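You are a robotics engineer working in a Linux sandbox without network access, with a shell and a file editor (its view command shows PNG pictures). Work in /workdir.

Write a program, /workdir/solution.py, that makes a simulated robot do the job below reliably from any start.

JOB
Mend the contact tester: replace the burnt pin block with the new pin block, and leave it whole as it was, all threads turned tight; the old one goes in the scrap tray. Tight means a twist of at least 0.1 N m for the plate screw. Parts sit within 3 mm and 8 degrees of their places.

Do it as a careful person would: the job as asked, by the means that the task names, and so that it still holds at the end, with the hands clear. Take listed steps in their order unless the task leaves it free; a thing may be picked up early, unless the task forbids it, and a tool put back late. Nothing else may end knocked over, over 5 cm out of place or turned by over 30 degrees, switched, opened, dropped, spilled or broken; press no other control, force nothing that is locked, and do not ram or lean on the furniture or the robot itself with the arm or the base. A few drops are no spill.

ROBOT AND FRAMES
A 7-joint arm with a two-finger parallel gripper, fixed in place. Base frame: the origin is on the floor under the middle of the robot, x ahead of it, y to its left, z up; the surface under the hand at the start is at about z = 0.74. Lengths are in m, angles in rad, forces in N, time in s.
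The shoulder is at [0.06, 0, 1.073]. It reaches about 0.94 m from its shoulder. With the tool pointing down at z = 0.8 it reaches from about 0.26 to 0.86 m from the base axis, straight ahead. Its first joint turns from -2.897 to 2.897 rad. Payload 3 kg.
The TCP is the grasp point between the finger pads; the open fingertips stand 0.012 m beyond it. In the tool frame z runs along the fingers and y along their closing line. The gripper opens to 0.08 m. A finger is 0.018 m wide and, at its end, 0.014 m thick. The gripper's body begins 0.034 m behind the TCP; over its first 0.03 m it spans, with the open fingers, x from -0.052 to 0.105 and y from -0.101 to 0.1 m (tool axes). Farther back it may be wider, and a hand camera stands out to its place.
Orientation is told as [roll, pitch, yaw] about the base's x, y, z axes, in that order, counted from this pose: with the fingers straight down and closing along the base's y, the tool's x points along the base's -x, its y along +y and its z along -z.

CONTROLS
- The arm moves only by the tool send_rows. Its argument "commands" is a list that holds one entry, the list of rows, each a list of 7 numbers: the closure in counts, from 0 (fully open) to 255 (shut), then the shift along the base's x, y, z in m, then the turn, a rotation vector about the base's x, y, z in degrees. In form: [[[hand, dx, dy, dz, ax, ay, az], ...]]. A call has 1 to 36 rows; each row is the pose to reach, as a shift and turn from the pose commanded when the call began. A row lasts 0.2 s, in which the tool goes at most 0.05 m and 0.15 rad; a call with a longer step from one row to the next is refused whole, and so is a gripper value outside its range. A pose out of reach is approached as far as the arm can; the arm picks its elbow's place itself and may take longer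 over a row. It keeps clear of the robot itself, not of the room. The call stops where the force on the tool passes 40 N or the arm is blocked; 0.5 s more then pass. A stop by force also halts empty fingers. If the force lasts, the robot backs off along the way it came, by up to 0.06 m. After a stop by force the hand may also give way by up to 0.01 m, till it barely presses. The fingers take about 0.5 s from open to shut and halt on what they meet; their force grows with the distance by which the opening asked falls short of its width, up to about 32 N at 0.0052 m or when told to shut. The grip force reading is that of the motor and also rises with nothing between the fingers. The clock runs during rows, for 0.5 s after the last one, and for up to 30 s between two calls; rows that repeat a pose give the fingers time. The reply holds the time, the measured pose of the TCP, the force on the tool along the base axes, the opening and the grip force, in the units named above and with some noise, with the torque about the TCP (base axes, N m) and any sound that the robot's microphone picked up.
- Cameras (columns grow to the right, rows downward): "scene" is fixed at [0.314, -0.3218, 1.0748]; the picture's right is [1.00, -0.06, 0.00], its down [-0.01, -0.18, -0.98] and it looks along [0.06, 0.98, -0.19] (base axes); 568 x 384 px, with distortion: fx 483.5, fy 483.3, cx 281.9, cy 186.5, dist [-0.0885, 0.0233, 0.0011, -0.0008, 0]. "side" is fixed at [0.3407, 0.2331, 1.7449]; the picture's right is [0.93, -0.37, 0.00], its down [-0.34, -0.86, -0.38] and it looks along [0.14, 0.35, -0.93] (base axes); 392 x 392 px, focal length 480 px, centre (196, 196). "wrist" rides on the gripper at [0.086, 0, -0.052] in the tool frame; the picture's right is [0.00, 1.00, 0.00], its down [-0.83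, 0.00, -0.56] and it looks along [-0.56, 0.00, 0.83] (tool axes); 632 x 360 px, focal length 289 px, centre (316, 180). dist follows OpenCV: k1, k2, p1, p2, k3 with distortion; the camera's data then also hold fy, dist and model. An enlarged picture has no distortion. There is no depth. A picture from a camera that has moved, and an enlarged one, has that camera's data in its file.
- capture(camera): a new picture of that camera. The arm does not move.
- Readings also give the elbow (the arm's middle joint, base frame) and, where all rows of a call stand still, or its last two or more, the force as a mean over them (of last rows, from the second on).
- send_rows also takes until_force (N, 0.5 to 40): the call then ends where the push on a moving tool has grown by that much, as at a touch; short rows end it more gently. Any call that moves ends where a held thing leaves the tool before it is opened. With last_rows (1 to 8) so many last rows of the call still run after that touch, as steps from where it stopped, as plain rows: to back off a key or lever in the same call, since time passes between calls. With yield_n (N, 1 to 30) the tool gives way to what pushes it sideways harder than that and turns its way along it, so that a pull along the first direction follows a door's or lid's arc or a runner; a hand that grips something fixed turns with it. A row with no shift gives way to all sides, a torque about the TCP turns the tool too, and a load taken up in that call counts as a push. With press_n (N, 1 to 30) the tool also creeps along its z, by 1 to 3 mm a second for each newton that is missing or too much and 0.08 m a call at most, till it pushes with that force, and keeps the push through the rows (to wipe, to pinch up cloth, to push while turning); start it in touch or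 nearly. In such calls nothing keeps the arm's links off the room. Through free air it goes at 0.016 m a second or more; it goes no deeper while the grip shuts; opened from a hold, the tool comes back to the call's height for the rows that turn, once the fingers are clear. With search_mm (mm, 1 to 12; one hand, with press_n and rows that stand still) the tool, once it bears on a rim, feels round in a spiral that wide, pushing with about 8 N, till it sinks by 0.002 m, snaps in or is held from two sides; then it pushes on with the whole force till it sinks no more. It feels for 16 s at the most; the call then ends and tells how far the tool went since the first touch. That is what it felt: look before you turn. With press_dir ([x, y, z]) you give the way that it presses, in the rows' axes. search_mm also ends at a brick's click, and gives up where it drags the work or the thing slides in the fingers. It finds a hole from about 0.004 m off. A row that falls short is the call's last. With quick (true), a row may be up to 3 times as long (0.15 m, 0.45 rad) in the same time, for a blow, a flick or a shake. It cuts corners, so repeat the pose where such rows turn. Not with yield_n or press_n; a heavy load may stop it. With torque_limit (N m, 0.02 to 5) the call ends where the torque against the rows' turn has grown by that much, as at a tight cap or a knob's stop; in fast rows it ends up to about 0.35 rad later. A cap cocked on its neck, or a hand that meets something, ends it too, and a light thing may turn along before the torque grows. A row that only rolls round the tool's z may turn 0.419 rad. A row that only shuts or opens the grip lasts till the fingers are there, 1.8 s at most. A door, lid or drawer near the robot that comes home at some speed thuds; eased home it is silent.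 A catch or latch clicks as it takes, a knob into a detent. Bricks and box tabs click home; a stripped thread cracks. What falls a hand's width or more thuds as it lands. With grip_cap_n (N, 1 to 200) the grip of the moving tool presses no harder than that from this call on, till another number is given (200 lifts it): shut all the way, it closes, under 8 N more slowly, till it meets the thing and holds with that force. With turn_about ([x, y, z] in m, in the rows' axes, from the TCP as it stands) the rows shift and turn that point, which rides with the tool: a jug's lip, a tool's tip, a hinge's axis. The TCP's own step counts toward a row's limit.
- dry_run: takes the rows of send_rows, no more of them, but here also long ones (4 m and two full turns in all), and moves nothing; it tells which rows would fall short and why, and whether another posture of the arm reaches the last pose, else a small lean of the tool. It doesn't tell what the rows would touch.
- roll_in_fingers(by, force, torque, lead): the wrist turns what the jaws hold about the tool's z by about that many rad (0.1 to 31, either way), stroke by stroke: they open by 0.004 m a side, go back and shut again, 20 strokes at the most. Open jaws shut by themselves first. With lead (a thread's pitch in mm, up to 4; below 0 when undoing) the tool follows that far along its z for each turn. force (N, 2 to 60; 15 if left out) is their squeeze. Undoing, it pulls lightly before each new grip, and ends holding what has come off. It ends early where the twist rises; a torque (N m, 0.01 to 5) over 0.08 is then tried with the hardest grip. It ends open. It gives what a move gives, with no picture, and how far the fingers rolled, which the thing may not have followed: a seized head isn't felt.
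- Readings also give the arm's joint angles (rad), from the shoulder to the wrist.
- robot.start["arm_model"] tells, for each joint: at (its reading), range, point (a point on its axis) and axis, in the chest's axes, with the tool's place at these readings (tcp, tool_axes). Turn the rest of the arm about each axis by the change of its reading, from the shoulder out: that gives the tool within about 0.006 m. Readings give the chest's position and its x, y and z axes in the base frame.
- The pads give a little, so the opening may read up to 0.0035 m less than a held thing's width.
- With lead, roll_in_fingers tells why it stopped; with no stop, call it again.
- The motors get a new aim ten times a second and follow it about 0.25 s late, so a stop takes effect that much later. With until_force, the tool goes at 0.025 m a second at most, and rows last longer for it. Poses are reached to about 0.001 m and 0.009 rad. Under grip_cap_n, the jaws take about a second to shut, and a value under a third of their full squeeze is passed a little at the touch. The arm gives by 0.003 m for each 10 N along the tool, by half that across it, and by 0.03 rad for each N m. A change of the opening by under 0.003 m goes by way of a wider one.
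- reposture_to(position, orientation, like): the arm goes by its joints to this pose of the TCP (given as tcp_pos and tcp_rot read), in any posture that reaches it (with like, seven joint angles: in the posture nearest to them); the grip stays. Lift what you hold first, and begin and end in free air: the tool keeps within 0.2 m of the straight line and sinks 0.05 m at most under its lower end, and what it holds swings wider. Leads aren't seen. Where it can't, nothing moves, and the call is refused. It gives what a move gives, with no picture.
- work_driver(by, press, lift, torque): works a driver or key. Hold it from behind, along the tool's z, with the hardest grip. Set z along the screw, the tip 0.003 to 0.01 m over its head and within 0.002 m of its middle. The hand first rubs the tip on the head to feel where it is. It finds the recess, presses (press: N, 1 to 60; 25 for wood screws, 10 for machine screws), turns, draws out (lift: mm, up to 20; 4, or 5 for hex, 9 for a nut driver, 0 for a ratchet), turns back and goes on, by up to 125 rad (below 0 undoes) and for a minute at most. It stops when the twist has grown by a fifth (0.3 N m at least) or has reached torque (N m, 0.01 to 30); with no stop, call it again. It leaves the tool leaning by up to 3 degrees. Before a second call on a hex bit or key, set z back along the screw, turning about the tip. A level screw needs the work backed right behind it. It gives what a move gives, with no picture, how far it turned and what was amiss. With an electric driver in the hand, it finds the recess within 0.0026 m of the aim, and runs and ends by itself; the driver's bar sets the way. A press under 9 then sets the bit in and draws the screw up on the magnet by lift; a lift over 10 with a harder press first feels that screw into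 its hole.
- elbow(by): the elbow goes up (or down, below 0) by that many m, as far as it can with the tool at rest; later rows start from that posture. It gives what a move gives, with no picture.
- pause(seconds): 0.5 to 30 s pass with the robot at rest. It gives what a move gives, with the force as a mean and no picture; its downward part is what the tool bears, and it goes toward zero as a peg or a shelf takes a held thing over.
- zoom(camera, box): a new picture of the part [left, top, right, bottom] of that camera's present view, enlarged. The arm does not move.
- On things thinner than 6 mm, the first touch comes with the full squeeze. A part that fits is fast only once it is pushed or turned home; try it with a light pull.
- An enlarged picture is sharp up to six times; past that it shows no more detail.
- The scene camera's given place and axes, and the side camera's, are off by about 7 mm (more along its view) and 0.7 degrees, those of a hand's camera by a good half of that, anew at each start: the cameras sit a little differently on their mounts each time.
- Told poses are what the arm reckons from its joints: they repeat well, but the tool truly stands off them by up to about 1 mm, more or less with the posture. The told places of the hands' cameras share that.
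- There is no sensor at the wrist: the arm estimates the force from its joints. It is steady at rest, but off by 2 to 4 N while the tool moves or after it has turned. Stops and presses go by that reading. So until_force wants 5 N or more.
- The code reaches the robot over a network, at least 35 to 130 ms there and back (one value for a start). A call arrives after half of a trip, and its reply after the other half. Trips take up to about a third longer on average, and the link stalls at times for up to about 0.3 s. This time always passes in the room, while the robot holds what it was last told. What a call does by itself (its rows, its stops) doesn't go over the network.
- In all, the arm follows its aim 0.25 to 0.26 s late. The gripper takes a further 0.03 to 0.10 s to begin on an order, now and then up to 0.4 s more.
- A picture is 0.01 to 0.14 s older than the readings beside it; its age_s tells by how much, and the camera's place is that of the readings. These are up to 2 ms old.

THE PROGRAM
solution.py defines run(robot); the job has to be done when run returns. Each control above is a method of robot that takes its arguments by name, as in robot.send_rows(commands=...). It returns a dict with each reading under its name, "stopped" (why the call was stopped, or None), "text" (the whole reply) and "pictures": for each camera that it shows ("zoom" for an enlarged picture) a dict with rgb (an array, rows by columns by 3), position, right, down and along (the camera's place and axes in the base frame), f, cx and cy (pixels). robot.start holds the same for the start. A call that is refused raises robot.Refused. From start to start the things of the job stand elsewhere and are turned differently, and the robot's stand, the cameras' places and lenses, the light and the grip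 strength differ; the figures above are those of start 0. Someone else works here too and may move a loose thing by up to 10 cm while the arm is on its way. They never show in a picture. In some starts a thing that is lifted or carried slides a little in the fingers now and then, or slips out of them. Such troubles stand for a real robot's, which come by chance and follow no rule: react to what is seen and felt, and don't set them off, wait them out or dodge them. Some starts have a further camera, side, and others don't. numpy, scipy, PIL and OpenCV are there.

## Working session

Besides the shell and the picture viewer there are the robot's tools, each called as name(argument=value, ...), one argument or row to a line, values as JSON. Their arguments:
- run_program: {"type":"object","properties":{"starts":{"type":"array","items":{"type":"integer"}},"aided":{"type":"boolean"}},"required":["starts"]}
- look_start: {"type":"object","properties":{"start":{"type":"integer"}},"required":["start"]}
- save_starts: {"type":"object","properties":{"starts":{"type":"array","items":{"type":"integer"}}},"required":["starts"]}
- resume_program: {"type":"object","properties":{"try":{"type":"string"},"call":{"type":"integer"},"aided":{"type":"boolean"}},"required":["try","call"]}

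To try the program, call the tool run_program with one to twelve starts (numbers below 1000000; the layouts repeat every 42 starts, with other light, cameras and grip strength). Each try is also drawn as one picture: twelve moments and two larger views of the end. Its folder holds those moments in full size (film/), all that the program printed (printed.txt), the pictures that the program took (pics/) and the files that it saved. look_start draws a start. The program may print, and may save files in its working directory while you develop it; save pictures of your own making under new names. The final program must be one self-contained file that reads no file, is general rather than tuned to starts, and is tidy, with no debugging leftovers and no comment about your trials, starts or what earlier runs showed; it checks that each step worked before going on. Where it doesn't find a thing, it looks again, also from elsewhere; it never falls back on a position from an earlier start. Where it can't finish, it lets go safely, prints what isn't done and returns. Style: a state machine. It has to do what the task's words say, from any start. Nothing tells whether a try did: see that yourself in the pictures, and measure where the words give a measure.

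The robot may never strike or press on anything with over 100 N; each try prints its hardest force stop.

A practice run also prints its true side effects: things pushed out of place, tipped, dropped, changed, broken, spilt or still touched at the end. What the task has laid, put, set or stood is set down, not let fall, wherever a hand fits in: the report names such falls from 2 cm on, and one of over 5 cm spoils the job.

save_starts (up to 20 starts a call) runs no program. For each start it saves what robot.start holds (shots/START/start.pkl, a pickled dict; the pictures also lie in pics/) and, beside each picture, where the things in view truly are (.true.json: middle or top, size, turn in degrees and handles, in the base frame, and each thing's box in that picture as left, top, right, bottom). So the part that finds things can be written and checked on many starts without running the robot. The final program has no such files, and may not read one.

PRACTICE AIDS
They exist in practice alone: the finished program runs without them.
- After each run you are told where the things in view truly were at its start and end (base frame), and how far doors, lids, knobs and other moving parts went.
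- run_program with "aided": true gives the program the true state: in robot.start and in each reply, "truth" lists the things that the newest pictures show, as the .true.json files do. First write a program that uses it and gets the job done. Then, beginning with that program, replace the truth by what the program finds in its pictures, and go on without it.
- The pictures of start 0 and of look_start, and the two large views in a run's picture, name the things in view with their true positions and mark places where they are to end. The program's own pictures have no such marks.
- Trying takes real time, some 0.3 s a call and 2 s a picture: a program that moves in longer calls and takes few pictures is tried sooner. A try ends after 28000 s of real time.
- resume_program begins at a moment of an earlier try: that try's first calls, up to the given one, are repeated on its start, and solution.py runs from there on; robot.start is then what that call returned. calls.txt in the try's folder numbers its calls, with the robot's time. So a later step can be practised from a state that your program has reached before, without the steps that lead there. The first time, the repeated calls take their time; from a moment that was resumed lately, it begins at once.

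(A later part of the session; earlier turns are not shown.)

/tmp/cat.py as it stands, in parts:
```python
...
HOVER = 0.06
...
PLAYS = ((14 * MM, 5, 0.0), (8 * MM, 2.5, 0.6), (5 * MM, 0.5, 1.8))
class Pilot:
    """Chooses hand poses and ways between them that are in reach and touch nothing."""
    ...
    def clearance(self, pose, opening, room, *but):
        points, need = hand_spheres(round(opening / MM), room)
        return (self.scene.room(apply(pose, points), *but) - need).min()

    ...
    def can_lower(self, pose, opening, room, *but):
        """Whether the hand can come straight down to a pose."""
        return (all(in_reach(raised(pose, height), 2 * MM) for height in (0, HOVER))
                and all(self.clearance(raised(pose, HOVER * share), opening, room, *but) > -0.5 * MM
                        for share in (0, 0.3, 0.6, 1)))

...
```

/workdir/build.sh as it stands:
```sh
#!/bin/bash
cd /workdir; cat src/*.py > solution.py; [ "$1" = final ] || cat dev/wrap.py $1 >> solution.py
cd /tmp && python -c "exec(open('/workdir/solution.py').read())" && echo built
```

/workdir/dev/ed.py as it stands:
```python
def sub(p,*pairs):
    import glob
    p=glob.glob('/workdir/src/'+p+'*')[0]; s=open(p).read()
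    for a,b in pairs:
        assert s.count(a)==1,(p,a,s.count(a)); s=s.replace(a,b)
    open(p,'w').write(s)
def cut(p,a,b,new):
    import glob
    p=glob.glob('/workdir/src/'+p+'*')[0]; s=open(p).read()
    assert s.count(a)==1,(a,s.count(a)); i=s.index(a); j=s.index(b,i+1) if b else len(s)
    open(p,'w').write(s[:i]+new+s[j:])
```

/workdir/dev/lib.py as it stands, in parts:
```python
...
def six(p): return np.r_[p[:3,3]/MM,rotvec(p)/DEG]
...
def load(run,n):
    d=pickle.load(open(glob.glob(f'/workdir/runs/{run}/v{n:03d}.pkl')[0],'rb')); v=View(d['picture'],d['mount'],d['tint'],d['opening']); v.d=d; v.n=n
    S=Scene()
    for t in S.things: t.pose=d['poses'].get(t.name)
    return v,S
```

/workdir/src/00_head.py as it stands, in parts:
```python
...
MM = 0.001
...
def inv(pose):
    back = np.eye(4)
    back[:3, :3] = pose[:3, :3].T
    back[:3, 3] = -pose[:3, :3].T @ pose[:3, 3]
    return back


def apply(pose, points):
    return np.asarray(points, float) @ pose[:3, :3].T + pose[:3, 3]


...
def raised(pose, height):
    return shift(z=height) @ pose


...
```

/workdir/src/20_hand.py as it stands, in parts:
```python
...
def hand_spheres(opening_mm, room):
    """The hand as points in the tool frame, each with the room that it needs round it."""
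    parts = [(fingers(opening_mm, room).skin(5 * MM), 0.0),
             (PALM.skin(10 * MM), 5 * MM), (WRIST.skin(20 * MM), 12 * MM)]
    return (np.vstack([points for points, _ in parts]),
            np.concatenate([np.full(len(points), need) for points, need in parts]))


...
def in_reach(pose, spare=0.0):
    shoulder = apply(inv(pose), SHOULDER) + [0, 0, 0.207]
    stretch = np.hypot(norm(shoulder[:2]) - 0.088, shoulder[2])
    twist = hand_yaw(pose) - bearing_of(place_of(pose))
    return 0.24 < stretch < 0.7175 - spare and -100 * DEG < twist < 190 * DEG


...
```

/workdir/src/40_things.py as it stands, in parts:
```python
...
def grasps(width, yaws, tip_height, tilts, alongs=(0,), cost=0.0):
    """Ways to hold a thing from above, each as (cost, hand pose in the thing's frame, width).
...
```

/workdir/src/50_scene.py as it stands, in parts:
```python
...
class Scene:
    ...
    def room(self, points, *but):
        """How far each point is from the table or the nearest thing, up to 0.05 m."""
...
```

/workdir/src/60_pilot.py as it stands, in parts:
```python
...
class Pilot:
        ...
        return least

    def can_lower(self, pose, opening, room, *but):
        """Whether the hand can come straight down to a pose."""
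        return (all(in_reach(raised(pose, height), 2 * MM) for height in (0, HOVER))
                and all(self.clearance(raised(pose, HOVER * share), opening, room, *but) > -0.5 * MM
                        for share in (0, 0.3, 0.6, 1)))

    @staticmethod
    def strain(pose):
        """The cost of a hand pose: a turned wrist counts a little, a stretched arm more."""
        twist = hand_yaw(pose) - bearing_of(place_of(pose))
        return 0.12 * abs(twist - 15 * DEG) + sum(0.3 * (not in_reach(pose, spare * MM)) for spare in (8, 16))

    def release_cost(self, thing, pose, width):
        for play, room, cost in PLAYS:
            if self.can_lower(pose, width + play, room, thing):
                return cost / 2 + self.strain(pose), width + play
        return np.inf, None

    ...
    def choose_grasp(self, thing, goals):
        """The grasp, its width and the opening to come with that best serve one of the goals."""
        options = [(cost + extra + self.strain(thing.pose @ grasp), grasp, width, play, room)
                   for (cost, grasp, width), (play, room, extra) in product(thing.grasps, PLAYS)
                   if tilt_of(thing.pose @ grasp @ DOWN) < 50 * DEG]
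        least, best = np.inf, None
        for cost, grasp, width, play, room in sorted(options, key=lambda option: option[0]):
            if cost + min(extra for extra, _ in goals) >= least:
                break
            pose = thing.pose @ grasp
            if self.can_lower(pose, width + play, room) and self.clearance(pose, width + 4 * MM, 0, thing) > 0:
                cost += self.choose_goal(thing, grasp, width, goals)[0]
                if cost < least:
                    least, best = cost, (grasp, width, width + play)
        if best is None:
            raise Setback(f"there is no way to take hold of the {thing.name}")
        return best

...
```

```bash
cd /workdir && ./L 019_37 | tail -60 | cut -c1-220
```

```text
 503.2 FIT 63 new pin block 0.83 [24.9 0.4 56.1] y0.1 l[ 0.1 -0.2]
 503.2 HOLD new pin block [-0.1 -0. 0. ] [-0. -0. 0.] origin [-0.1 -0. 0. ]
 516.1 FIT 64 new pin block 0.88 [25. -0.8 55.8] y-0.2 l[-0. -0.]
 516.1 HOLD new pin block [-0. 0. 0.] [-0. -0. 0.] origin [-0. 0. 0.]
 528.0 SETBACK the new pin block does not go down to its place
 529.6 FIT 65 new pin block 0.90 [24.5 0.2 99.3] y0.1 l[-0.2 -0.4]
 529.6 HOLD new pin block [ 0.3 -0. -0. ] [-0. 0.4 0. ] origin [ 0.4 -0. -0.1]
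 542.1 FIT 66 new pin block 0.87 [23.3 0.1 56.2] y0.1 l[0.2 0.4]
 542.1 HOLD new pin block [-0.2 0. -0. ] [ 0. -0.4 -0. ] origin [-0.3 0. -0. ]
 552.4 FIT 67 new pin block 0.87 [22.1 0.2 55.4] y0.1 l[-0.2 -0.2]
 552.4 HOLD new pin block [-0.1 -0. 0.1] [-0. 0.1 0. ] origin [-0.1 -0. 0.1]
 567.4 FIT 68 new pin block 0.87 [24.8 -0.1 55.4] y-0.1 l[-0.2 -0.2]
 567.4 HOLD new pin block [-0.1 -0. 0. ] [ 0. -0. 0.] origin [-0.1 -0. 0. ]
 577.7 FIT 69 new pin block 0.88 [23.8 -1.1 56.5] y-0.1 l[ 0.3 -0.1]
 577.7 HOLD new pin block [ 0.1 0. -0.1] [ 0. -0. -0.] origin [ 0.1 0. -0.1]
 588.2 SETBACK the new pin block does not go down to its place
 589.8 FIT 70 new pin block 0.87 [23.9 0.1 99.3] y-0.0 l[-0.1 -0. ]
 589.8 HOLD new pin block [ 0.3 -0. -0. ] [ 0. 0.4 -0. ] origin [ 0.3 -0. -0. ]
 601.8 FIT 71 new pin block 0.88 [22.2 1. 55.6] y-0.0 l[-0.1 0.3]
 601.8 HOLD new pin block [-0.2 0. -0. ] [-0. -0.3 0. ] origin [-0.3 0. -0. ]
 611.1 FIT 72 new pin block 0.87 [21.6 0.4 55.8] y0.2 l[ 0. -0.]
 611.1 HOLD new pin block [-0.1 -0. 0. ] [ 0. -0. -0.] origin [-0.1 -0. 0. ]
 621.6 FIT 73 new pin block 0.86 [25.4 -0.6 56.3] y-0.3 l[ 0. -0.]
 621.6 HOLD new pin block [-0.1 -0. 0.1] [-0. -0. 0.] origin [-0.1 -0. 0.1]
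 633.3 FIT 74 new pin block 0.86 [24.2 -3.4 55.3] y-0.3 l[0. 0.]
 633.3 HOLD new pin block [ 0.1 0. -0.1] [ 0. -0. -0.] origin [ 0.1 0. -0.1]
 643.4 SETBACK the new pin block does not go down to its place
 645.0 FIT 75 new pin block 0.89 [24.1 0.7 99.8] y0.1 l[-0.1 -0.3]
 645.0 HOLD new pin block [ 0.3 0. -0. ] [0. 0.4 0. ] origin [ 0.4 0. -0.1]
 659.9 FIT 76 new pin block 0.89 [22.8 0.8 55.7] y-0.2 l[0.1 0.2]
 659.9 HOLD new pin block [-0.2 0. 0. ] [-0. -0.4 0. ] origin [-0.3 0. 0. ]
 669.6 FIT 77 new pin block 0.85 [21.7 0. 55.7] y0.3 l[0. 0.1]
 669.6 HOLD new pin block [-0.1 -0. 0. ] [-0. 0. 0.] origin [-0.1 -0. 0. ]
 680.2 FIT 78 new pin block 0.87 [25.5 -0.5 56.5] y-0.2 l[ 0.1 -0.4]
 680.2 HOLD new pin block [-0. 0. 0.] [-0. 0.1 0. ] origin [ 0. 0. -0.]
 691.7 FIT 79 new pin block 0.85 [22.8 -1. 55.5] y-0.2 l[0. 0.7]
 691.7 HOLD new pin block [-0. -0. 0.] [ 0. -0.1 -0. ] origin [-0. -0. 0.]
 704.2 SETBACK the new pin block does not go down to its place
 705.8 FIT 80 new pin block 0.85 [23.9 0.1 99.8] y0.1 l[-0.1 -0. ]
 705.8 HOLD new pin block [ 0.4 0. -0.1] [ 0. 0.4 -0. ] origin [ 0.4 0. -0.1]
 718.1 FIT 81 new pin block 0.84 [23.2 0.2 56. ] y0.1 l[-0.1 0.4]
 718.1 HOLD new pin block [-0.3 0. 0. ] [ 0. -0.4 -0. ] origin [-0.3 0. 0. ]
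 730.7 FIT 82 new pin block 0.87 [21.6 -1. 55.6] y0.1 l[-0. -0.2]
 730.7 HOLD new pin block [-0. -0. 0.] [-0. 0.1 0. ] origin [-0. -0. 0.]
 740.9 FIT 83 new pin block 0.88 [25.1 -0.1 55.8] y-0.4 l[-0.1 0.3]
 740.9 HOLD new pin block [-0.1 -0. 0.1] [-0. -0.1 0. ] origin [-0.1 -0. 0.1]
 751.5 FIT 84 new pin block 0.85 [23.9 -1.7 55.9] y0.1 l[-0. -0.1]
 751.5 HOLD new pin block [ 0.1 0. -0. ] [-0. -0. 0.] origin [ 0.1 0. -0. ]
 761.8 SETBACK the new pin block does not go down to its place
 763.4 FIT 85 new pin block 0.83 [22.7 -0.8 99.6] y0.1 l[0.1 2.6]
 763.4 HOLD new pin block [ 0.3 0. -0.1] [-0. 0.3 0. ] origin [ 0.4 0. -0.1]
 775.4 FIT 86 new pin block 0.88 [23.4 -0. 56.1] y0.1 l[0. 0.3]
 775.4 HOLD new pin block [-0.2 0. 0. ] [-0. -0.3 0. ] origin [-0.3 0. 0.1]
 787.1 FIT 87 new pin block 0.87 [21.6 0.5 55.8] y-0.1 l[0. 0.]
 787.1 HOLD new pin block [-0. -0. 0.] [-0. 0. 0.] origin [-0. -0. 0.]
 797.1 FIT 88 new pin block 0.84 [25.1 -0.2 55.3] y-0.0 l[0. 0.1]
 797.1 HOLD new pin block [-0.1 -0. 0. ] [ 0. -0.1 -0. ] origin [-0.1 -0. 0. ]
 809.9 FIT 89 new pin block 0.83 [23.6 -1.9 55.7] y0.0 l[-0.1 0.1]
 809.9 HOLD new pin block [ 0.1 0. -0.1] [0. 0. 0.] origin [ 0.1 0. -0.1]
 820.3 SETBACK the new pin block does not go down to its place
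```

```bash
cd /workdir && ./M 019_37 405 495 | cut -c1-170; ls runs/019_start37 | head -20 | tr '\n' ' '
```

```text
 408.6 [ 23.6 0.3 149.8] y40.1 l[-1.3 1.7] F [ 0. -2.9 -0.5] T-0.04 o79.6 
 408.6 PIC 53 f711 bias [-0.9 -0. -0.2]
 408.6 > [ 23.2 0.5 150.4] y120.0 l[-1.9 -1.1] 14 gap80
 412.1 [ 23.6 0.6 150.8] y120.2 l[-2.1 -0.8] F [-0.3 -0.8 0.3] T-0.06 o79.6 
 412.1 PIC 54 f646 bias [-1.2 0.4 -0. ]
 412.1 > [ 23. -0.5 150.4] y-150.0 l[ 1.1 -1.9] 16 gap80
 416.0 [ 22.5 -0.3 150.1] y-150.0 l[ 0.9 -2.1] F [ 1.4 -0.6 2.2] T-0.08 o79.6 
 416.0 PIC 55 f639 bias [-1. -0.3 0. ]
 416.0 RIGHT_WAY_ROUND ('0.73', '[23.4 -0.1 40.5] y-0.0 l[ 1. -0.]')
 416.0 > [ 23.4 -0.4 119.5] y180.0 l[ 1. -0.] 7 gap50
 418.5 [ 23.5 -0.2 119.8] y-179.9 l[0.6 0.1] F [ 2.2 -0.4 -0.3] T0.13 o49.6 
 418.5 > [23.4 -0.4 59.5] y180.0 l[ 1. -0.] 25 {'uf': 10} gap50
 424.1 [23.5 -0.4 59.1] y-179.9 l[ 0.6 -0.1] F [-1.2 0.9 -0.5] T-0.19 o49.6 
 424.1 > [23.4 -0.4 59.4] y-180.0 l[ 0.9 -0. ] 2 gap29
 425.2 [23.4 -0.5 59.2] y179.7 l[1.1 0.1] F [-1.5 1.7 -0.4] T-0.23 o35.2 
 425.2 > [23.4 -0.4 62.3] y179.9 l[0.9 0. ] 5 {'uf': 12} gap29
 426.8 [23.2 -0.9 62.3] y179.6 l[1.1 0.1] F [ 0.2 -0.3 -0.3] T-0.14 o35.2 
 426.8 > [ 23.5 -0.1 119.3] y180.0 l[0. 0.1] 13 {'uf': 12} gap29
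 430.0 [ 23.4 -0.2 119.5] y-179.9 l[ 0.2 -0.2] F [ 0.8 -0.8 0.3] T0.02 o35.2 
 430.0 > [201. -60. 83.] y85.7 l[ 0.1 -0. ] 26 gap29
 436.1 [201.5 -60.2 83.1] y85.7 l[-0. -0.1] F [-0.2 -0.5 0.9] T0.21 o34.9 
 436.1 PIC 56 f411 bias [-0.8 0.3 -0.1]
 436.1 FIT 56 scrap tray 0.90 [200.2 -59.6 0.3] y176.0 l[0. 0.]
 436.1 PIC 57 f414 bias [-0.9 0.4 -0.1]
 436.1 FIT 57 burnt pin block 0.83 [201.1 -60.7 60.1] y-94.3 l[-0.1 0.1]
 436.1 HOLD burnt pin block [1.1 0. 4.2] [-0.1 -0.1 0. ] origin [1.1 0. 4.2]
 436.1 > [200.3 -58.4 31.2] y86.0 l[ 0.1 -0.1] 19 {'uf': 10} gap29
 441.1 [199.9 -58.8 31.3] y86.2 l[ 0.1 -0. ] F [-1.5 -2.3 -1.2] T-0.06 o34.9 
 441.1 > [200.3 -58.4 25.7] y86.0 l[ 0.1 -0.1] 8 {'uf': 8} gap29
 443.3 [200.5 -58.4 27.7] y86.2 l[-0. -0.] F [-0.7 -0.9 3.5] T0.05 o34.9 
 443.3 LOWER ('burnt pin block', '[200.4 -59.6 4.7] y-93.8 l[-0.1 0.1]')
 443.3 > [200.5 -58.4 27.7] y86.2 l[-0. -0.] 2 gap44
 444.9 [200.5 -58.4 27.8] y86.2 l[-0. -0.] F [ 0.3 -0.3 -1.1] T0.09 o43.9 
 444.9 > [200.5 -58.4 30.7] y86.2 l[-0. -0.] 5 {'uf': 12} gap44
 446.5 [199.9 -58.4 28.6] y86.2 l[-0. -0.] F [ 0.4 -0.3 -0.4] T-0.08 o43.9 
 446.5 > [200.5 -58.4 87.7] y86.2 l[-0. -0.] 13 {'uf': 12} gap44
 449.7 [200.9 -58.8 88. ] y86.2 l[-0. 0.1] F [-0.6 -0.7 1.9] T-0.13 o43.9 
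 449.7 PIC 58 f536 bias [-0.9 0.3 0.1]
 449.7 FIT 58 burnt pin block 0.74 [200.5 -59.6 4.3] y-93.7 l[0. 0.]
 449.7 SCRAP_BURNT_BLOCK => STATE PUT_TOGETHER cpu9.1
 449.7 CHOOSE_GRASP (array([ 0., 0., 14.]), (179.0), (0.0), (0.036000000000000004, 0.05))
 449.7 > [ -75.1 -162.4 74. ] y124.8 l[1.3 0.4] 11 gap44
 453.1 [ -74.4 -162.8 73.6] y124.5 l[1.3 0.5] F [0.1 2.1 1.9] T0.04 o43.9 
 453.1 > [ -74.9 -162.5 73.9] y124.7 l[1.3 0.4] 2 gap50
 454.2 [ -74.5 -162.7 73.7] y124.5 l[1.3 0.5] F [0. 2. 2.] T0.07 o49.9 
 454.2 PIC 59 f503 bias [-1.1 -0.2 -0.1]
 454.2 FIT 59 new pin block 0.69 [ -75.1 -162. -0. ] y-55.4 l[1.3 0.4]
 454.2 > [ -75. -162.3 14. ] y124.6 l[1.3 0.4] 25 {'uf': 10} gap50
 460.1 [ -75.5 -162.1 14.6] y124.4 l[1.3 0.6] F [-0.1 -0.7 0.7] T0.01 o49.9 
 460.1 > [ -75.1 -162.2 14.1] y124.6 l[1.3 0.4] 2 gap29
 461.5 [ -75.1 -162.1 13.8] y124.4 l[1.3 0.6] F [ 0.3 -0.8 1.1] T-0.12 o35.5 
 461.5 > [ -75.1 -162.2 17. ] y124.5 l[1.2 0.5] 6 {'uf': 12} gap29
 463.3 [ -74.8 -162.8 17.2] y124.4 l[1.3 0.6] F [-0.6 0.4 -0.9] T-0.24 o35.5 
 463.3 > [ -75.2 -161.9 74. ] y124.6 l[0.1 0.1] 13 {'uf': 12} gap29
 466.5 [ -74.7 -162.1 73.7] y124.9 l[-0. -0.2] F [-0.6 0. -2.2] T0.11 o35.5 
 466.5 > [ 23.3 0. 113.8] y180.0 l[0. 0.1] 12 gap29
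 469.5 [ 23.3 -0.1 113.7] y179.7 l[ 0.2 -0.1] F [ 0.3 0.2 -0.7] T0.27 o35.5 
 469.5 PIC 60 f404 bias [-0.8 -0.2 0.2]
 469.5 FIT 60 new pin block 0.92 [ 25.4 0.1 100.8] y-0.3 l[ 0.1 -3. ]
 469.5 HOLD new pin block [ 0.9 0. -0.5] [-0. 2.3 0. ] origin [ 1.4 0. -0.5]
 469.5 > [ 22.4 0. 114.1] y-180.0 l[0. 2.4] 3 gap29
 471.1 [ 22.1 0.5 114.1] y-179.8 l[0.1 2.2] F [ 1.2 0.4 -0.9] T0.27 o35.5 
 471.1 > [22.4 0. 63.4] y-180.0 l[0. 2.4] 18 {'uf': 10} gap29
 475.2 [22.7 -0.1 63.1] y-179.8 l[0. 2.6] F [ 0.9 0. -1.3] T0.07 o35.5 
 475.2 > [22.4 0. 51.9] y-180.0 l[0. 2.4] 15 {'uf': 8} gap29
 478.1 [22.9 -0.2 59. ] y-179.8 l[0. 2.6] F [-1.2 0.1 1.1] T-0.10 o35.5 TOUCH11
 478.1 > [22.4 0. 51.9] y-180.0 l[0. 2.4] 10 {'uf': 8} gap29
 480.1 [23. -0.2 59. ] y-179.8 l[0. 2.6] F [ 0. -0.3 0.7] T-0.06 o35.5 TOUCH7
 480.1 > [23. -0.2 62. ] y-179.8 l[0. 2.6] 5 {'uf': 12} gap29
 481.7 [22.3 0.6 61.5] y-179.8 l[0. 2.6] F [ 0.1 0.2 -0.5] T0.02 o35.5 
 481.7 > [23. -0.2 69.4] y-179.8 l[0. 2.6] 3 {'uf': 12} gap29
 482.9 [22.8 -0.1 69.7] y-179.8 l[0. 2.6] F [-0.2 0.4 0.6] T-0.06 o35.5 
 482.9 PIC 61 f400 bias [-1.2 0.1 -0. ]
 482.9 FIT 61 new pin block 0.84 [23.5 -0.1 56.2] y0.2 l[-0.1 -0. ]
 482.9 HOLD new pin block [-0. -0. -0.2] [-0. 0.2 0. ] origin [ 0. -0. -0.2]
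 482.9 > [20.9 0. 63.2] y-180.0 l[0.1 2.6] 4 {'uf': 10} gap29
 484.7 [20.7 0.5 63.4] y179.8 l[-0. 2.5] F [-0.1 0. 0.5] T0.17 o35.5 
 484.7 > [20.9 0. 51.7] y-180.0 l[0.1 2.6] 16 {'uf': 8} gap29
 487.5 [20.8 0.4 59.8] y179.8 l[-0. 2.5] F [-0.3 -0.7 1.5] T-0.07 o35.5 TOUCH11
 487.5 > [20.9 0. 51.7] y-180.0 l[0.1 2.6] 12 {'uf': 8} gap29
 489.6 [20.7 0.6 59.7] y179.8 l[-0. 2.5] F [-0.4 -0.6 1. ] T0.05 o35.5 TOUCH7
 489.6 > [20.7 0.6 62.7] y179.8 l[-0. 2.5] 5 {'uf': 12} gap29
 491.1 [20.2 1.1 62.2] y179.8 l[-0. 2.5] F [ 0.4 -1.5 -0.3] T0.07 o35.5 
 491.1 > [20.7 0.6 69.2] y179.8 l[-0. 2.5] 3 {'uf': 12} gap29
 492.3 [19.9 1.2 69.2] y179.8 l[-0. 2.5] F [ 0.3 0.2 -0.6] T-0.13 o35.5 
 492.3 PIC 62 f400 bias [-1. 0.1 -0.2]
 492.3 FIT 62 new pin block 0.91 [21.5 1.1 55.8] y-0.3 l[-0.1 -0.3]
 492.3 HOLD new pin block [ 0.1 0. -0. ] [-0.1 0.1 0. ] origin [ 0.1 0. -0. ]
 492.3 > [23.8 0. 69. ] y-179.9 l[0.1 2.7] 3 gap29
 494.1 [23.9 0.6 68.4] y179.8 l[0. 2.5] F [-0.3 0. -0.5] T0.00 o35.5 
 494.1 > [23.8 0. 63.2] y-179.9 l[0.1 2.7] 3 {'uf': 10} gap29
calls.txt film film.png log.txt pics printed.txt solution.py v001.pkl v002.pkl v003.pkl v004.pkl v005.pkl v006.pkl v007.pkl v008.pkl v009.pkl v010.pkl v011.pkl v012.pkl v013.pkl 
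```

```bash
cd /workdir && cat dev/lib.py dev/ed.py; ./L 019_38 | tail -12; ./L 019_38 "new pin|RIGHT" | head; echo; ./L 019_4 | tail -22
```

```text
import pickle,glob,time,sys,os
def _src(upto): return ''.join(open(f).read() for f in sorted(glob.glob('/workdir/src/*.py')) if int(os.path.basename(f)[:2])<=upto)
open('/tmp/cat.py','w').write(_src(99)); exec(compile(_src(99),'/tmp/cat.py','exec'))
np.set_printoptions(precision=2,suppress=True,linewidth=200)
def sets():
    for f in sorted(glob.glob('/workdir/runs/01[45]_*/all.pkl')): yield f.split('/')[-2][9:],pickle.load(open(f,'rb'))
def mkview(d,mount=np.eye(4),tint=np.array([.05,.2])): return View(d['picture'],mount,tint,d['opening'])
def six(p): return np.r_[p[:3,3]/MM,rotvec(p)/DEG]
def paint(v,bodies,screens=(),label='',sc=1,mask=None):
    im=v.rgb[...,::-1].clip(0,255).astype(np.uint8).copy()
    if mask is not None: im[mask]=im[mask]//2+np.array([0,127,0],np.uint8)
    im=cv2.resize(im,None,fx=sc,fy=sc,interpolation=cv2.INTER_CUBIC)
    for sh,po in bodies:
        if po is None: continue
        for a in (v.outline(sh,po,[s for s in screens if s[1] is not po])[1]+.5)*sc-.5: cv2.circle(im,tuple(np.round(a*8).astype(int)),6,(255,0,255),-1,cv2.LINE_AA,3)
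    cv2.putText(im,label,(3,12),0,.4,(0,255,255));return im
def sheet(ims,n=3,out='a'):
    ims=list(ims)
    while len(ims)%n: ims.append(ims[0]*0)
    cv2.imwrite(f'/workdir/pics/{out}.png',np.vstack([np.hstack(ims[i:i+n]) for i in range(0,len(ims),n)]))
MO=np.eye(4);MO[:3]=np.c_[(0,1,0),(-.8269,0,-.5624),(-.5624,0,.8269),CAMERA_PLACE]
def old(run,name,mount=np.eye(4),opening=.08):
    d=pickle.load(open(glob.glob(f'/workdir/runs/{run}*/{name}.pkl')[0],'rb'))
    v=View(d,mount,np.array([.07,.2]),opening); v.T=flat(*d['c'][:2],TABLE,-45*DEG); v.name=name; v.truth=d['truth']; return v
def oldcal(run):
    vs=[old(run,f'cal{i}') for i in range(5)]+[old(run,'over0')]+([old(run,'t0')] if run=='004' else [])
    T=fit(vs,WHOLE_TESTER,vs[0].T,slack(5,5,.3,0,0,2),mount=slack(5,5,5,.6,.6,.6),reaches=(24,16,10,6,3,2,2))
    return inv(vs[0].told)@vs[0].pose,T
def misfit(vs,sh,P,scr=()):
    o=[]
    for v in vs:
        _,px,n=v.outline(sh,P,scr);a,f=v.edge_offsets(px,n,4);o.append(np.where(f,a,3))
    o=np.concatenate(o);return np.mean(o**2/(1+o**2))
def load(run,n):
    d=pickle.load(open(glob.glob(f'/workdir/runs/{run}/v{n:03d}.pkl')[0],'rb')); v=View(d['picture'],d['mount'],d['tint'],d['opening']); v.d=d; v.n=n
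    S=Scene()
    for t in S.things: t.pose=d['poses'].get(t.name)
    return v,S
def sub(p,*pairs):
    import glob
    p=glob.glob('/workdir/src/'+p+'*')[0]; s=open(p).read()
    for a,b in pairs:
        assert s.count(a)==1,(p,a,s.count(a)); s=s.replace(a,b)
    open(p,'w').write(s)
def cut(p,a,b,new):
    import glob
    p=glob.glob('/workdir/src/'+p+'*')[0]; s=open(p).read()
    assert s.count(a)==1,(a,s.count(a)); i=s.index(a); j=s.index(b,i+1) if b else len(s)
    open(p,'w').write(s[:i]+new+s[j:])
 440.7 FIT 50 scrap tray 0.77 [200.5 -59.4 -0.7] y176.0 l[0. 0.]
 440.7 FIT 51 burnt pin block 0.84 [200.7 -60.2 63.2] y-94.1 l[-2.4 0.1]
 440.7 HOLD burnt pin block [-0.6 -0. 0.3] [ 0. 0.4 -0. ] origin [-0.5 -0.1 0.3]
 448.3 LOWER ('burnt pin block', '[201.1 -59.8 3.4] y-94.0 l[-0. 0.1]')
 454.0 FIT 52 burnt pin block 0.75 [200.8 -59.4 3.3] y-94.1 l[0. 0.]
 454.0 SCRAP_BURNT_BLOCK => STATE PUT_TOGETHER cpu1.8
 454.0 SETBACK there is no way to take hold of the new pin block
 454.0 SETBACK there is no way to take hold of the new pin block
 454.0 SETBACK there is no way to take hold of the new pin block
 454.0 SETBACK there is no way to take hold of the new pin block
 454.0 SETBACK there is no way to take hold of the new pin block
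 454.0 SETBACK there is no way to take hold of the new pin block
 34.7 FIT 11 new pin block 0.77 [ 70. 122.1 -0.7] y179.7 l[0. 0.]
 34.7 FIT 11 new pin block 0.50 [ 56.9 116.6 11.3] y-0.9 l[ 1.5 90. ]
 34.7 FIT 11 new pin block 0.26 [ 82.2 116.8 17.3] y-102.2 l[-19. -88.]
 34.7 FIT 11 new pin block 0.45 [110.3 274.7 -0.7] y170.9 l[0. 0.]
 34.7 FIT 11 new pin block 0.50 [105.5 274.5 11.3] y-9.1 l[14.2 88.9]
 34.7 FIT 11 new pin block 0.47 [104.3 269. 17.3] y86.4 l[ 5.6 89.8]
 34.7 FIT 11 new pin block 0.00 [-134.1 229.2 -0.7] y106.4 l[0. 0.]
 34.7 FIT 11 new pin block 0.17 [-108.6 242.9 11.3] y-68.5 l[83.7 33. ]
 34.7 FIT 11 new pin block 0.00 [-88.9 213.4 17.3] y-164.8 l[-86.9 -23.5]
 34.7 FIT 11 new pin block 0.26 [-205. 236.1 -0.7] y120.1 l[0. 0.]

 636.3 FIT 75 first spacer 0.86 [ 72.4 -0.2 124.7] y-44.9 l[-0.7 -0.1]
 636.3 HOLD first spacer [ 0.1 -0.2 -0.6] [0. 0.7 0. ] origin [ 0.3 -0.2 -0.6]
 647.0 LOWER ('first spacer', '[71.9 0.4 64.3] y-44.9 l[-0. -0.2]')
 653.1 FIT 76 first spacer 0.96 [72.2 -0. 64. ] y-45.0 l[0. 0.]
 653.1 PUT_TOGETHER => STATE PUT_TOGETHER
 653.1 CHOOSE_GRASP (array([ 0. , 0. , 13.5]), (134.0), (0.0), (0.02, 0.034))
 655.8 FIT 77 second spacer 0.88 [-123. -110.2 -0.5] y-45.0 l[0. 0.]
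 669.7 FIT 78 second spacer 0.71 [-74.2 1.4 121.3] y-0.3 l[-3.2 -3.1]
 669.7 HOLD second spacer [-0.1 -0.2 -0.1] [ 0.1 -0.4 -0. ] origin [-0.2 -0.2 -0.1]
 680.2 LOWER ('second spacer', '[-72.2 0.1 63.9] y0.2 l[-0. 0.1]')
 686.1 FIT 79 second spacer 0.95 [-71.6 -0.4 64. ] y0.0 l[0. 0.]
 686.1 PUT_TOGETHER => STATE PUT_TOGETHER
 686.1 CHOOSE_GRASP (array([-6. , -0. , 13.5]), (179.0), (0.0), (0.058, 0.07200000000000001))
 690.0 FIT 80 nest plate 0.69 [ 0.3 -190.4 -0.2] y-0.0 l[0. 0.]
 704.2 SETBACK the nest plate is no longer in the fingers
 717.9 RUN ('HUNT 0.77', '[ 0.7 -127.5 -0.2] y-0.1 l[-0.3 -0. ]') cpu10.8
 742.5 RIGHT_WAY_ROUND ('0.76', '[ 0.7 -127.4 -0. ] y-0.2 l[-0. -0.1]')
 742.5 SETBACK there is no way to take hold of the nest plate
 742.5 SETBACK there is no way to take hold of the nest plate
 742.5 SETBACK there is no way to take hold of the nest plate
 742.5 SETBACK there is no way to take hold of the nest plate
 742.5 SETBACK there is no way to take hold of the nest plate
```

```bash
cd /workdir && ls shots | tr '\n' ' '; ls shots/38 shots/38/pics; python - <<'E'
import json,glob
d={}
for f in glob.glob('shots/38/pics/*.true.json'):
    j=json.load(open(f))
    for t in (j if isinstance(j,list) else j.get('things',j)):
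        d[t['name']]=t
for k,v in d.items(): print({a:b for a,b in v.items() if a!='box'})
E
cat summ.py | head -40
```

```text
0 1 10 11 12 13 14 15 16 17 18 19 2 20 21 22 23 24 25 26 27 28 29 3 30 31 32 33 34 35 36 37 38 39 4 5 6 7 8 9 shots/38:
pics
start.pkl

shots/38/pics:
000_scene.json
000_scene.png
000_scene.true.json
000_side.json
000_side.png
000_side.true.json
000_wrist.json
000_wrist.png
000_wrist.true.json
{'name': 'new pin block', 'centre': [0.944, 0.075, 0.758], 'size': [0.024, 0.036, 0.036], 'yaw': 93.0, 'tilt': 0, 'foot_top_z': [0.74, 0.776]}
{'name': 'keeper plate', 'centre': [0.822, 0.145, 0.8], 'size': [0.172, 0.04, 0.008], 'yaw': -90.0, 'tilt': 0, 'foot_top_z': [0.796, 0.804]}
{'name': 'brass spacer', 'centre': [0.822, 0.217, 0.811], 'size': [0.02, 0.02, 0.014], 'yaw': -90.0, 'tilt': 0, 'foot_top_z': [0.804, 0.818]}
{'name': 'nest plate', 'centre': [0.822, 0.145, 0.831], 'size': [0.172, 0.058, 0.025], 'yaw': -90.0, 'tilt': 0, 'foot_top_z': [0.818, 0.843]}
{'name': 'burnt pin block', 'centre': [0.822, 0.121, 0.798], 'size': [0.024, 0.036, 0.036], 'yaw': -90.0, 'tilt': 0, 'foot_top_z': [0.78, 0.816]}
{'name': 'scrap tray', 'top': [0.762, -0.055, 0.744], 'size': [0.084, 0.069], 'yaw': -94.0}
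import pickle,json,glob,numpy as np,os
for s in range(42):
    if not os.path.exists(f'shots/{s}'): continue
    d=pickle.load(open(f'shots/{s}/start.pkl','rb'))
    T={}
    for f in glob.glob(f'shots/{s}/pics/*.true.json'):
        for t in json.load(open(f))['things']:
            T[t['name']]=t
    o=f"{s} tcp{np.round(d['tcp_pos'],2)} r{d['tcp_rot'][2]:.2f} {''.join(k[:2] for k in d['pictures'])} "
    for n in ['nest plate','burnt pin block','new pin block','scrap tray']:
        t=T.get(n)
        if t: o+=f"|{n[:5]} {t.get('centre',t.get('top'))} {t['yaw']} "
    o+=str([T[n]['size'] for n in ['nest plate','keeper plate'] if n in T])
    o+=str([k for k in T if k not in ['nest plate','burnt pin block','new pin block','scrap tray','keeper plate','brass spacer']])
    print(o)
```

```bash
cd /workdir && python summ.py | cut -c1-200 | awk '{print}' | sed -E 's/\|burnt[^|]*//; s/tcp[^|]*//; s/\[\[0.172.*//' ; cd dev; cat > t10.py <<'E'
from lib import *
v,S=load('019_start38',52)
class A: held=None
P=Pilot(S,A())
th=S.fresh; print(six(th.pose), six(inv(S.base.pose)@th.pose))
for yaw in (90,270):
  for tilt in range(-70,71,5):
    for al in (-11,11):
        c,g,w=next(grasps(24,(yaw,),7,(tilt,),(al,)))
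        p=th.pose@g
        if in_reach(p,0):
            pts,need=hand_spheres(32,2.5); r=S.room(apply(p,pts),th)-need
            print(yaw,tilt,al,[s for s in range(0,40,2) if in_reach(p,s*MM)][-1],in_reach(raised(p,HOVER),2*MM),'clr %.1f'%(r.min()/MM),pts[r.argmin()]/MM, apply(inv(S.base.pose)@p,pts[r.argmin()])/MM)
E
python t10.py
```

```text
0 |nest  [0.514, 0.578, 0.831] -45.0 |new p [0.287, 0.607, 0.758] 144.0 |scrap [0.613, 0.394, 0.744] -49.0 
1 |nest  [0.585, 0.507, 0.831] -45.0 |new p [0.348, 0.459, 0.758] -174.0 |scrap [0.684, 0.323, 0.744] -49.0 
2 |nest  [0.549, 0.613, 0.831] -45.0 |new p [0.378, 0.622, 0.758] -88.0 |scrap [0.648, 0.429, 0.744] -49.0 
3 |nest  [0.479, 0.542, 0.831] -45.0 |new p [0.302, 0.466, 0.758] -41.0 |scrap [0.404, 0.453, 0.744] 22.0 
4 |nest  [0.585, 0.578, 0.831] -45.0 |new p [0.516, 0.537, 0.758] -7.0 |scrap [0.684, 0.394, 0.744] -49.0 
5 |nest  [0.549, 0.472, 0.831] -45.0 |new p [0.675, 0.515, 0.758] 125.0 |scrap [0.648, 0.288, 0.744] -49.0 
6 |nest  [0.549, 0.613, 0.831] -45.0 |new p [0.406, 0.649, 0.758] 167.0 |scrap [0.648, 0.429, 0.744] -49.0 
7 |nest  [0.514, 0.436, 0.831] -45.0 |new p [0.43, 0.639, 0.758] -157.0 |scrap [0.491, 0.32, 0.752] 143.0 
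8 |nest  [0.514, 0.578, 0.831] -45.0 |new p [0.421, 0.548, 0.758] -162.0 |scrap [0.613, 0.394, 0.744] -49.0 
9 |nest  [0.479, 0.613, 0.831] -45.0 |new p [0.389, 0.492, 0.758] 17.0 |scrap [0.578, 0.429, 0.752] -49.0 
10 |nest  [0.479, 0.542, 0.831] -45.0 |new p [0.267, 0.712, 0.758] 42.0 |scrap [0.306, 0.525, 0.752] -140.0 
11 |nest  [0.443, 0.578, 0.831] -45.0 |new p [0.277, 0.663, 0.758] 147.0 |scrap [0.542, 0.394, 0.752] -49.0 
12 |nest  [0.585, 0.507, 0.831] -45.0 |new p [0.345, 0.488, 0.758] -96.0 |scrap [0.684, 0.323, 0.744] -49.0 
13 |nest  [0.514, 0.507, 0.831] -45.0 |new p [0.337, 0.462, 0.758] -148.0 |scrap [0.613, 0.323, 0.752] -49.0 
14 |nest  [0.479, 0.542, 0.831] -45.0 |new p [0.378, 0.526, 0.758] 133.0 |scrap [0.578, 0.359, 0.744] -49.0 
15 |nest  [0.514, 0.578, 0.831] -45.0 |new p [0.334, 0.677, 0.758] -72.0 |scrap [0.613, 0.394, 0.752] -49.0 
16 |nest  [0.514, 0.648, 0.831] -45.0 |new p [0.249, 0.778, 0.758] 135.0 |scrap [0.613, 0.465, 0.744] -49.0 
17 |nest  [0.443, 0.578, 0.831] -45.0 |new p [0.374, 0.468, 0.758] -58.0 |scrap [0.542, 0.394, 0.744] -49.0 
18 |nest  [0.514, 0.578, 0.831] -45.0 |new p [0.564, 0.65, 0.758] -91.0 |scrap [0.613, 0.394, 0.752] -49.0 
19 |nest  [0.585, 0.578, 0.831] -45.0 |new p [0.358, 0.714, 0.758] 179.0 |scrap [0.562, 0.45, 0.744] 46.0 
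20 |nest  [0.479, 0.613, 0.831] -45.0 |new p [0.413, 0.577, 0.758] -138.0 |scrap [0.578, 0.429, 0.744] -49.0 
21 |nest  [0.514, 0.649, 0.831] -45.0 |new p [0.443, 0.587, 0.758] 155.0 |scrap [0.613, 0.465, 0.744] -49.0 
22 |nest  [0.479, 0.542, 0.831] -45.0 |new p [0.263, 0.768, 0.758] -32.0 |scrap [0.578, 0.359, 0.752] -49.0 
23 |nest  [0.443, 0.578, 0.831] -45.0 |new p [0.271, 0.543, 0.758] -105.0 |scrap [0.359, 0.492, 0.752] 148.0 
24 |nest  [0.549, 0.543, 0.831] -45.0 |new p [0.394, 0.549, 0.758] 83.0 |scrap [0.48, 0.465, 0.744] 124.0 
25 |nest  [0.372, 0.578, 0.831] -45.0 |new p [0.351, 0.483, 0.758] 75.0 |scrap [0.48, 0.44, 0.744] -118.0 
26 |nest  [0.514, 0.649, 0.831] -45.0 |new p [0.341, 0.697, 0.758] 117.0 |scrap [0.613, 0.465, 0.744] -49.0 
27 |nest  [0.479, 0.542, 0.831] -45.0 |new p [0.236, 0.72, 0.758] 91.0 |scrap [0.578, 0.359, 0.744] -49.0 
28 |nest  [0.722, -0.005, 0.831] -90.0 |new p [0.525, 0.005, 0.758] 178.0 |scrap [0.615, 0.012, 0.752] 103.0 
29 |nest  [0.514, 0.507, 0.831] -45.0 |new p [0.377, 0.559, 0.758] -128.0 |scrap [0.613, 0.323, 0.744] -49.0 
30 |nest  [0.585, 0.507, 0.831] -45.0 |new p [0.428, 0.545, 0.758] 130.0 |scrap [0.684, 0.323, 0.752] -49.0 
31 |nest  [0.514, 0.436, 0.831] -45.0 |new p [0.252, 0.56, 0.758] 64.0 |scrap [0.613, 0.252, 0.744] -49.0 
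32 |nest  [0.585, 0.578, 0.831] -45.0 |new p [0.331, 0.64, 0.758] 16.0 |scrap [0.684, 0.394, 0.744] -49.0 
33 |nest  [0.514, 0.507, 0.831] -45.0 |new p [0.368, 0.468, 0.758] 79.0 |scrap [0.613, 0.323, 0.744] -49.0 
34 |nest  [0.443, 0.578, 0.831] -45.0 |new p [0.525, 0.616, 0.758] 144.0 |scrap [0.419, 0.448, 0.752] 111.0 
35 |nest  [0.443, 0.507, 0.831] -45.0 |new p [0.134, 0.5, 0.758] 177.0 |scrap [0.542, 0.323, 0.744] -49.0 
36 |nest  [0.514, 0.507, 0.831] -45.0 |new p [0.409, 0.505, 0.758] -108.0 |scrap [0.613, 0.323, 0.744] -49.0 
37 |nest  [0.514, 0.436, 0.831] -45.0 |new p [0.346, 0.375, 0.758] -100.0 |scrap [0.613, 0.252, 0.752] -49.0 
38 |nest  [0.822, 0.145, 0.831] -90.0 |new p [0.944, 0.075, 0.758] 93.0 |scrap [0.762, -0.055, 0.744] -94.0 
39 |nest  [0.585, 0.578, 0.831] -45.0 |new p [0.5, 0.549, 0.758] 113.0 |scrap [0.674, 0.435, 0.752] -134.0 
[943.63  73.36 740.5   -0.81   0.02  93.88] [  69.59  121.96   -0.16    0.8     0.76 -175.94]
90 -60 11 4 True clr -30.5 [-19.33 102.   -55.  ] [175.89  60.77  31.78]
90 -55 11 10 True clr -31.4 [ -72.44  -19.41 -105.  ] [ 59.85 -17.82  20.63]
90 -50 11 12 True clr -30.2 [-29. 102. -45.] [175.62  64.98  28.58]
90 -45 11 12 True clr -30.1 [-29. 102. -45.] [175.52  65.72  33.43]
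90 -40 11 10 True clr -30.0 [-29. 102. -45.] [175.4   66.86  38.09]
90 -35 11 6 True clr -29.9 [-29. 102. -45.] [175.25  68.39  42.51]
90 -30 11 0 True clr -29.4 [-29. 102. -35.] [174.79  75.36  38.05]
270 30 11 0 True clr -29.4 [  29. -102.  -35.] [174.79  75.36  38.05]
270 35 11 6 True clr -29.9 [  29. -102.  -45.] [175.25  68.39  42.51]
270 40 11 10 True clr -30.0 [  29. -102.  -45.] [175.4   66.86  38.09]
270 45 11 12 True clr -31.2 [112.  14. -45.] [ 64.49  -0.51 -26.84]
270 50 11 12 True clr -40.9 [112.  14. -45.] [ 64.26   4.12 -36.54]
270 55 11 10 True clr -50.2 [112.  14. -45.] [ 63.96   9.55 -45.9 ]
270 60 11 4 True clr -59.2 [112.  14. -45.] [ 63.6   15.75 -54.87]
```

```bash
cd /workdir/dev && python - <<'E'
from ed import *
cut('60','    def can_lower','    @staticmethod','''    def can_lower(self, pose, opening, room, *but):
        """Whether the hand can come straight down to a pose."""
        return (all(in_reach(raised(pose, height), 2 * MM) for height in (0, HOVER))
                and all(self.clearance(raised(pose, HOVER * share), opening, room, *but) > -0.5 * MM
                        for share in (0, 0.3, 0.6, 1)))

    def can_close(self, pose, width, thing):
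        return self.clearance(pose, width + 2 * MM, 0, thing) > 0

''')
sub('60',('''        for play, room, cost in PLAYS:
            if self.can_lower(pose, width + play, room, thing):''','''        for play, room, cost in PLAYS if self.can_close(pose, width, thing) else ():
            if self.can_lower(pose, width + play, room, thing):'''),
("self.clearance(pose, width + 4 * MM, 0, thing) > 0","self.can_close(pose, width, thing)"))
E
cd ..; ./build.sh
```

```text
built
```

run_program(
  starts=[0,1,2,3],
)

```text
start 0: the program ran to its end; ended at 758 s after 374 calls; force stops 2, the hardest at 40 N; side effects: none; picture: runs/020_start0/film.png
truly, at the start (base frame, m): new pin block middle [0.287, 0.607, 0.758], turned 144.0 degrees; keeper plate middle [0.514, 0.578, 0.8], turned -45.0 degrees; brass spacer middle [0.463, 0.629, 0.811], turned -45.0 degrees; brass spacer middle [0.565, 0.527, 0.811], turned -45.0 degrees; nest plate middle [0.514, 0.578, 0.831], turned -45.0 degrees; burnt pin block middle [0.53, 0.561, 0.798], turned -45.0 degrees; scrap tray top [0.613, 0.394, 0.744], turned -49.0 degrees
truly, at the end (base frame, m): new pin block middle [0.531, 0.562, 0.798], turned 135.0 degrees; keeper plate middle [0.514, 0.578, 0.8], turned -45.0 degrees; brass spacer middle [0.463, 0.629, 0.811], turned -45.0 degrees; brass spacer middle [0.565, 0.527, 0.811], turned -44.0 degrees; nest plate middle [0.514, 0.579, 0.83], turned -45.0 degrees; plate screw middle [0.463, 0.629, 0.822], turned 29.0 degrees; plate screw middle [0.565, 0.527, 0.822], turned 95.0 degrees; burnt pin block middle [0.614, 0.396, 0.762], turned -139.0 degrees; scrap tray top [0.613, 0.394, 0.744], turned -49.0 degrees; electric cross screwdriver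 middle [0.706, 0.483, 0.899], turned -37.0 degrees; way bar (green end pushed in: it drives in; red: o middle [0.703, 0.479, 0.848], slid to 0.005 (shut -0.005, open 0.005); electric cross screwdriver shaft middle [0.707, 0.484, 0.795], turned to 1476.9 degrees (shut 0.0, open 360.0); cross screwdriver middle [0.768, 0.423, 0.841], turned -45.0 degrees; scrap tray middle [0.613, 0.394, 0.752], turned -49.0 degrees; screw stand middle [0.397, 0.737, 0.749], turned -45.0 degrees; leaflet middle [0.712, 0.792, 0.873], turned -59.0 degrees
truly, parts that move: way bar (green end pushed in: it drives in; red: o slides from -5 (shut) to 5 (open) mm: 5 at the start, -5 to 5 on the way, 5 at the end; electric cross screwdriver shaft turns from 0 (shut) to 360 (open) degrees: 0 at the start, 0 to 9493.8 on the way, 1476.9 at the end
The contact tester is mended.
sim 758 real 747 cpu 37 pics 77

start 1: the program ran to its end; ended at 865 s after 424 calls; force stops 2, the hardest at 40 N; side effects: none; picture: runs/020_start1/film.png
truly, at the start (base frame, m): new pin block middle [0.348, 0.459, 0.758], turned -174.0 degrees; keeper plate middle [0.585, 0.507, 0.8], turned -45.0 degrees; brass spacer middle [0.534, 0.558, 0.811], turned -45.0 degrees; nest plate middle [0.585, 0.507, 0.831], turned -45.0 degrees; plate screw middle [0.636, 0.456, 0.822], turned -45.0 degrees; burnt pin block middle [0.601, 0.491, 0.798], turned -45.0 degrees; scrap tray top [0.684, 0.323, 0.744], turned -49.0 degrees
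truly, at the end (base frame, m): new pin block middle [0.601, 0.491, 0.798], turned -45.0 degrees; keeper plate middle [0.584, 0.507, 0.8], turned -45.0 degrees; brass spacer middle [0.534, 0.558, 0.811], turned -63.0 degrees; nest plate middle [0.585, 0.508, 0.83], turned -45.0 degrees; plate screw middle [0.534, 0.558, 0.822], turned 58.0 degrees; plate screw middle [0.636, 0.456, 0.822], turned 140.0 degrees; burnt pin block middle [0.684, 0.325, 0.762], turned -139.0 degrees; scrap tray top [0.684, 0.323, 0.744], turned -49.0 degrees; electric cross screwdriver middle [0.776, 0.412, 0.899], turned -37.0 degrees; way bar (green end pushed in: it drives in; red: o middle [0.774, 0.408, 0.848], slid to 0.005 (shut -0.005, open 0.005); electric cross screwdriver shaft middle [0.777, 0.413, 0.795], turned to 2520.3 degrees (shut 0.0, open 360.0); cross screwdriver middle [0.838, 0.353, 0.841], turned -45.0 degrees; leaflet middle [0.669, 0.732, 0.873], turned -44.0 degrees; scrap tray middle [0.684, 0.323, 0.752], turned -49.0 degrees; screw stand middle [0.468, 0.666, 0.749], turned -45.0 degrees
truly, parts that move: way bar (green end pushed in: it drives in; red: o slides from -5 (shut) to 5 (open) mm: 5 at the start, -5 to 5 on the way, 5 at the end; electric cross screwdriver shaft turns from 0 (shut) to 360 (open) degrees: 0 at the start, 0 to 9966.5 on the way, 2520.3 at the end
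Trying to fit the new pin block, the keeper plate, the spacers and the nest plate: the second spacer is no longer in the fingers.
Trying to put the driver back as it stood: the electric driver is not in its rack.
The contact tester is mended.
sim 865 real 808 cpu 62 pics 100

start 2: the program ran to its end; ended at 891 s after 420 calls; force stops 2, the hardest at 40 N; side effects: none; picture: runs/020_start2/film.png
truly, at the start (base frame, m): new pin block middle [0.378, 0.622, 0.758], turned -88.0 degrees; keeper plate middle [0.549, 0.613, 0.8], turned -45.0 degrees; brass spacer middle [0.499, 0.664, 0.811], turned -45.0 degrees; nest plate middle [0.549, 0.613, 0.831], turned -45.0 degrees; plate screw middle [0.6, 0.562, 0.822], turned -45.0 degrees; burnt pin block middle [0.566, 0.596, 0.798], turned -45.0 degrees; scrap tray top [0.648, 0.429, 0.744], turned -49.0 degrees
truly, at the end (base frame, m): new pin block middle [0.566, 0.597, 0.798], turned -45.0 degrees; keeper plate middle [0.55, 0.614, 0.8], turned -45.0 degrees; brass spacer middle [0.498, 0.665, 0.811], turned -45.0 degrees; nest plate middle [0.55, 0.614, 0.83], turned -45.0 degrees; plate screw middle [0.499, 0.664, 0.822], turned 43.0 degrees; plate screw middle [0.6, 0.562, 0.822], turned 22.0 degrees; burnt pin block middle [0.649, 0.431, 0.762], turned -139.0 degrees; scrap tray top [0.648, 0.429, 0.744], turned -49.0 degrees; electric cross screwdriver middle [0.742, 0.523, 0.899], turned -43.0 degrees; way bar (green end pushed in: it drives in; red: o middle [0.739, 0.518, 0.849], slid to 0.005 (shut -0.005, open 0.005); electric cross screwdriver shaft middle [0.742, 0.52, 0.795], turned to -478.0 degrees (shut 0.0, open 360.0); cross screwdriver middle [0.803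, 0.458, 0.841], turned -45.0 degrees; scrap tray middle [0.648, 0.429, 0.752], turned -49.0 degrees; screw stand middle [0.433, 0.772, 0.749], turned -45.0 degrees; leaflet middle [0.65, 0.86, 0.873], turned -34.0 degrees
truly, parts that move: way bar (green end pushed in: it drives in; red: o slides from -5 (shut) to 5 (open) mm: 5 at the start, -5 to 5 on the way, 5 at the end; electric cross screwdriver shaft turns from 0 (shut) to 360 (open) degrees: 0 at the start, -478 to 8777.3 on the way, -478 at the end
The contact tester is mended.
sim 890 real 847 cpu 48 pics 88

start 3: the program ran to its end; ended at 713 s after 345 calls; force stops 2, the hardest at 40 N; side effects: none; picture: runs/020_start3/film.png
truly, at the start (base frame, m): new pin block middle [0.302, 0.466, 0.758], turned -41.0 degrees; keeper plate middle [0.479, 0.542, 0.8], turned -45.0 degrees; brass spacer middle [0.428, 0.593, 0.811], turned -45.0 degrees; nest plate middle [0.479, 0.542, 0.831], turned -45.0 degrees; burnt pin block middle [0.495, 0.526, 0.798], turned -45.0 degrees; scrap tray top [0.404, 0.453, 0.744], turned 22.0 degrees
truly, at the end (base frame, m): new pin block middle [0.495, 0.526, 0.798], turned -44.0 degrees; keeper plate middle [0.479, 0.542, 0.8], turned -45.0 degrees; brass spacer middle [0.428, 0.593, 0.811], turned -44.0 degrees; nest plate middle [0.479, 0.543, 0.83], turned -45.0 degrees; plate screw middle [0.428, 0.593, 0.822], turned 123.0 degrees; plate screw middle [0.53, 0.491, 0.822], turned 159.0 degrees; burnt pin block middle [0.404, 0.454, 0.762], turned -98.0 degrees; scrap tray top [0.404, 0.453, 0.744], turned 23.0 degrees; electric cross screwdriver middle [0.669, 0.448, 0.899], turned -40.0 degrees; way bar (green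 end pushed in: it drives in; red: o middle [0.667, 0.445, 0.848], slid to 0.005 (shut -0.005, open 0.005); scrap tray middle [0.404, 0.453, 0.752], turned 23.0 degrees; electric cross screwdriver shaft middle [0.671, 0.449, 0.795], turned to 1399.0 degrees (shut 0.0, open 360.0); cross screwdriver middle [0.732, 0.388, 0.841], turned -45.0 degrees; screw stand middle [0.362, 0.701, 0.749], turned -45.0 degrees; leaflet middle [0.653, 0.762, 0.873], turned -49.0 degrees
truly, parts that move: way bar (green end pushed in: it drives in; red: o slides from -5 (shut) to 5 (open) mm: 5 at the start, -5 to 5 on the way, 5 at the end; electric cross screwdriver shaft turns from 0 (shut) to 360 (open) degrees: 0 at the start, 0 to 8249.7 on the way, 1399 at the end
The contact tester is mended.
sim 712 real 682 cpu 41 pics 79
```

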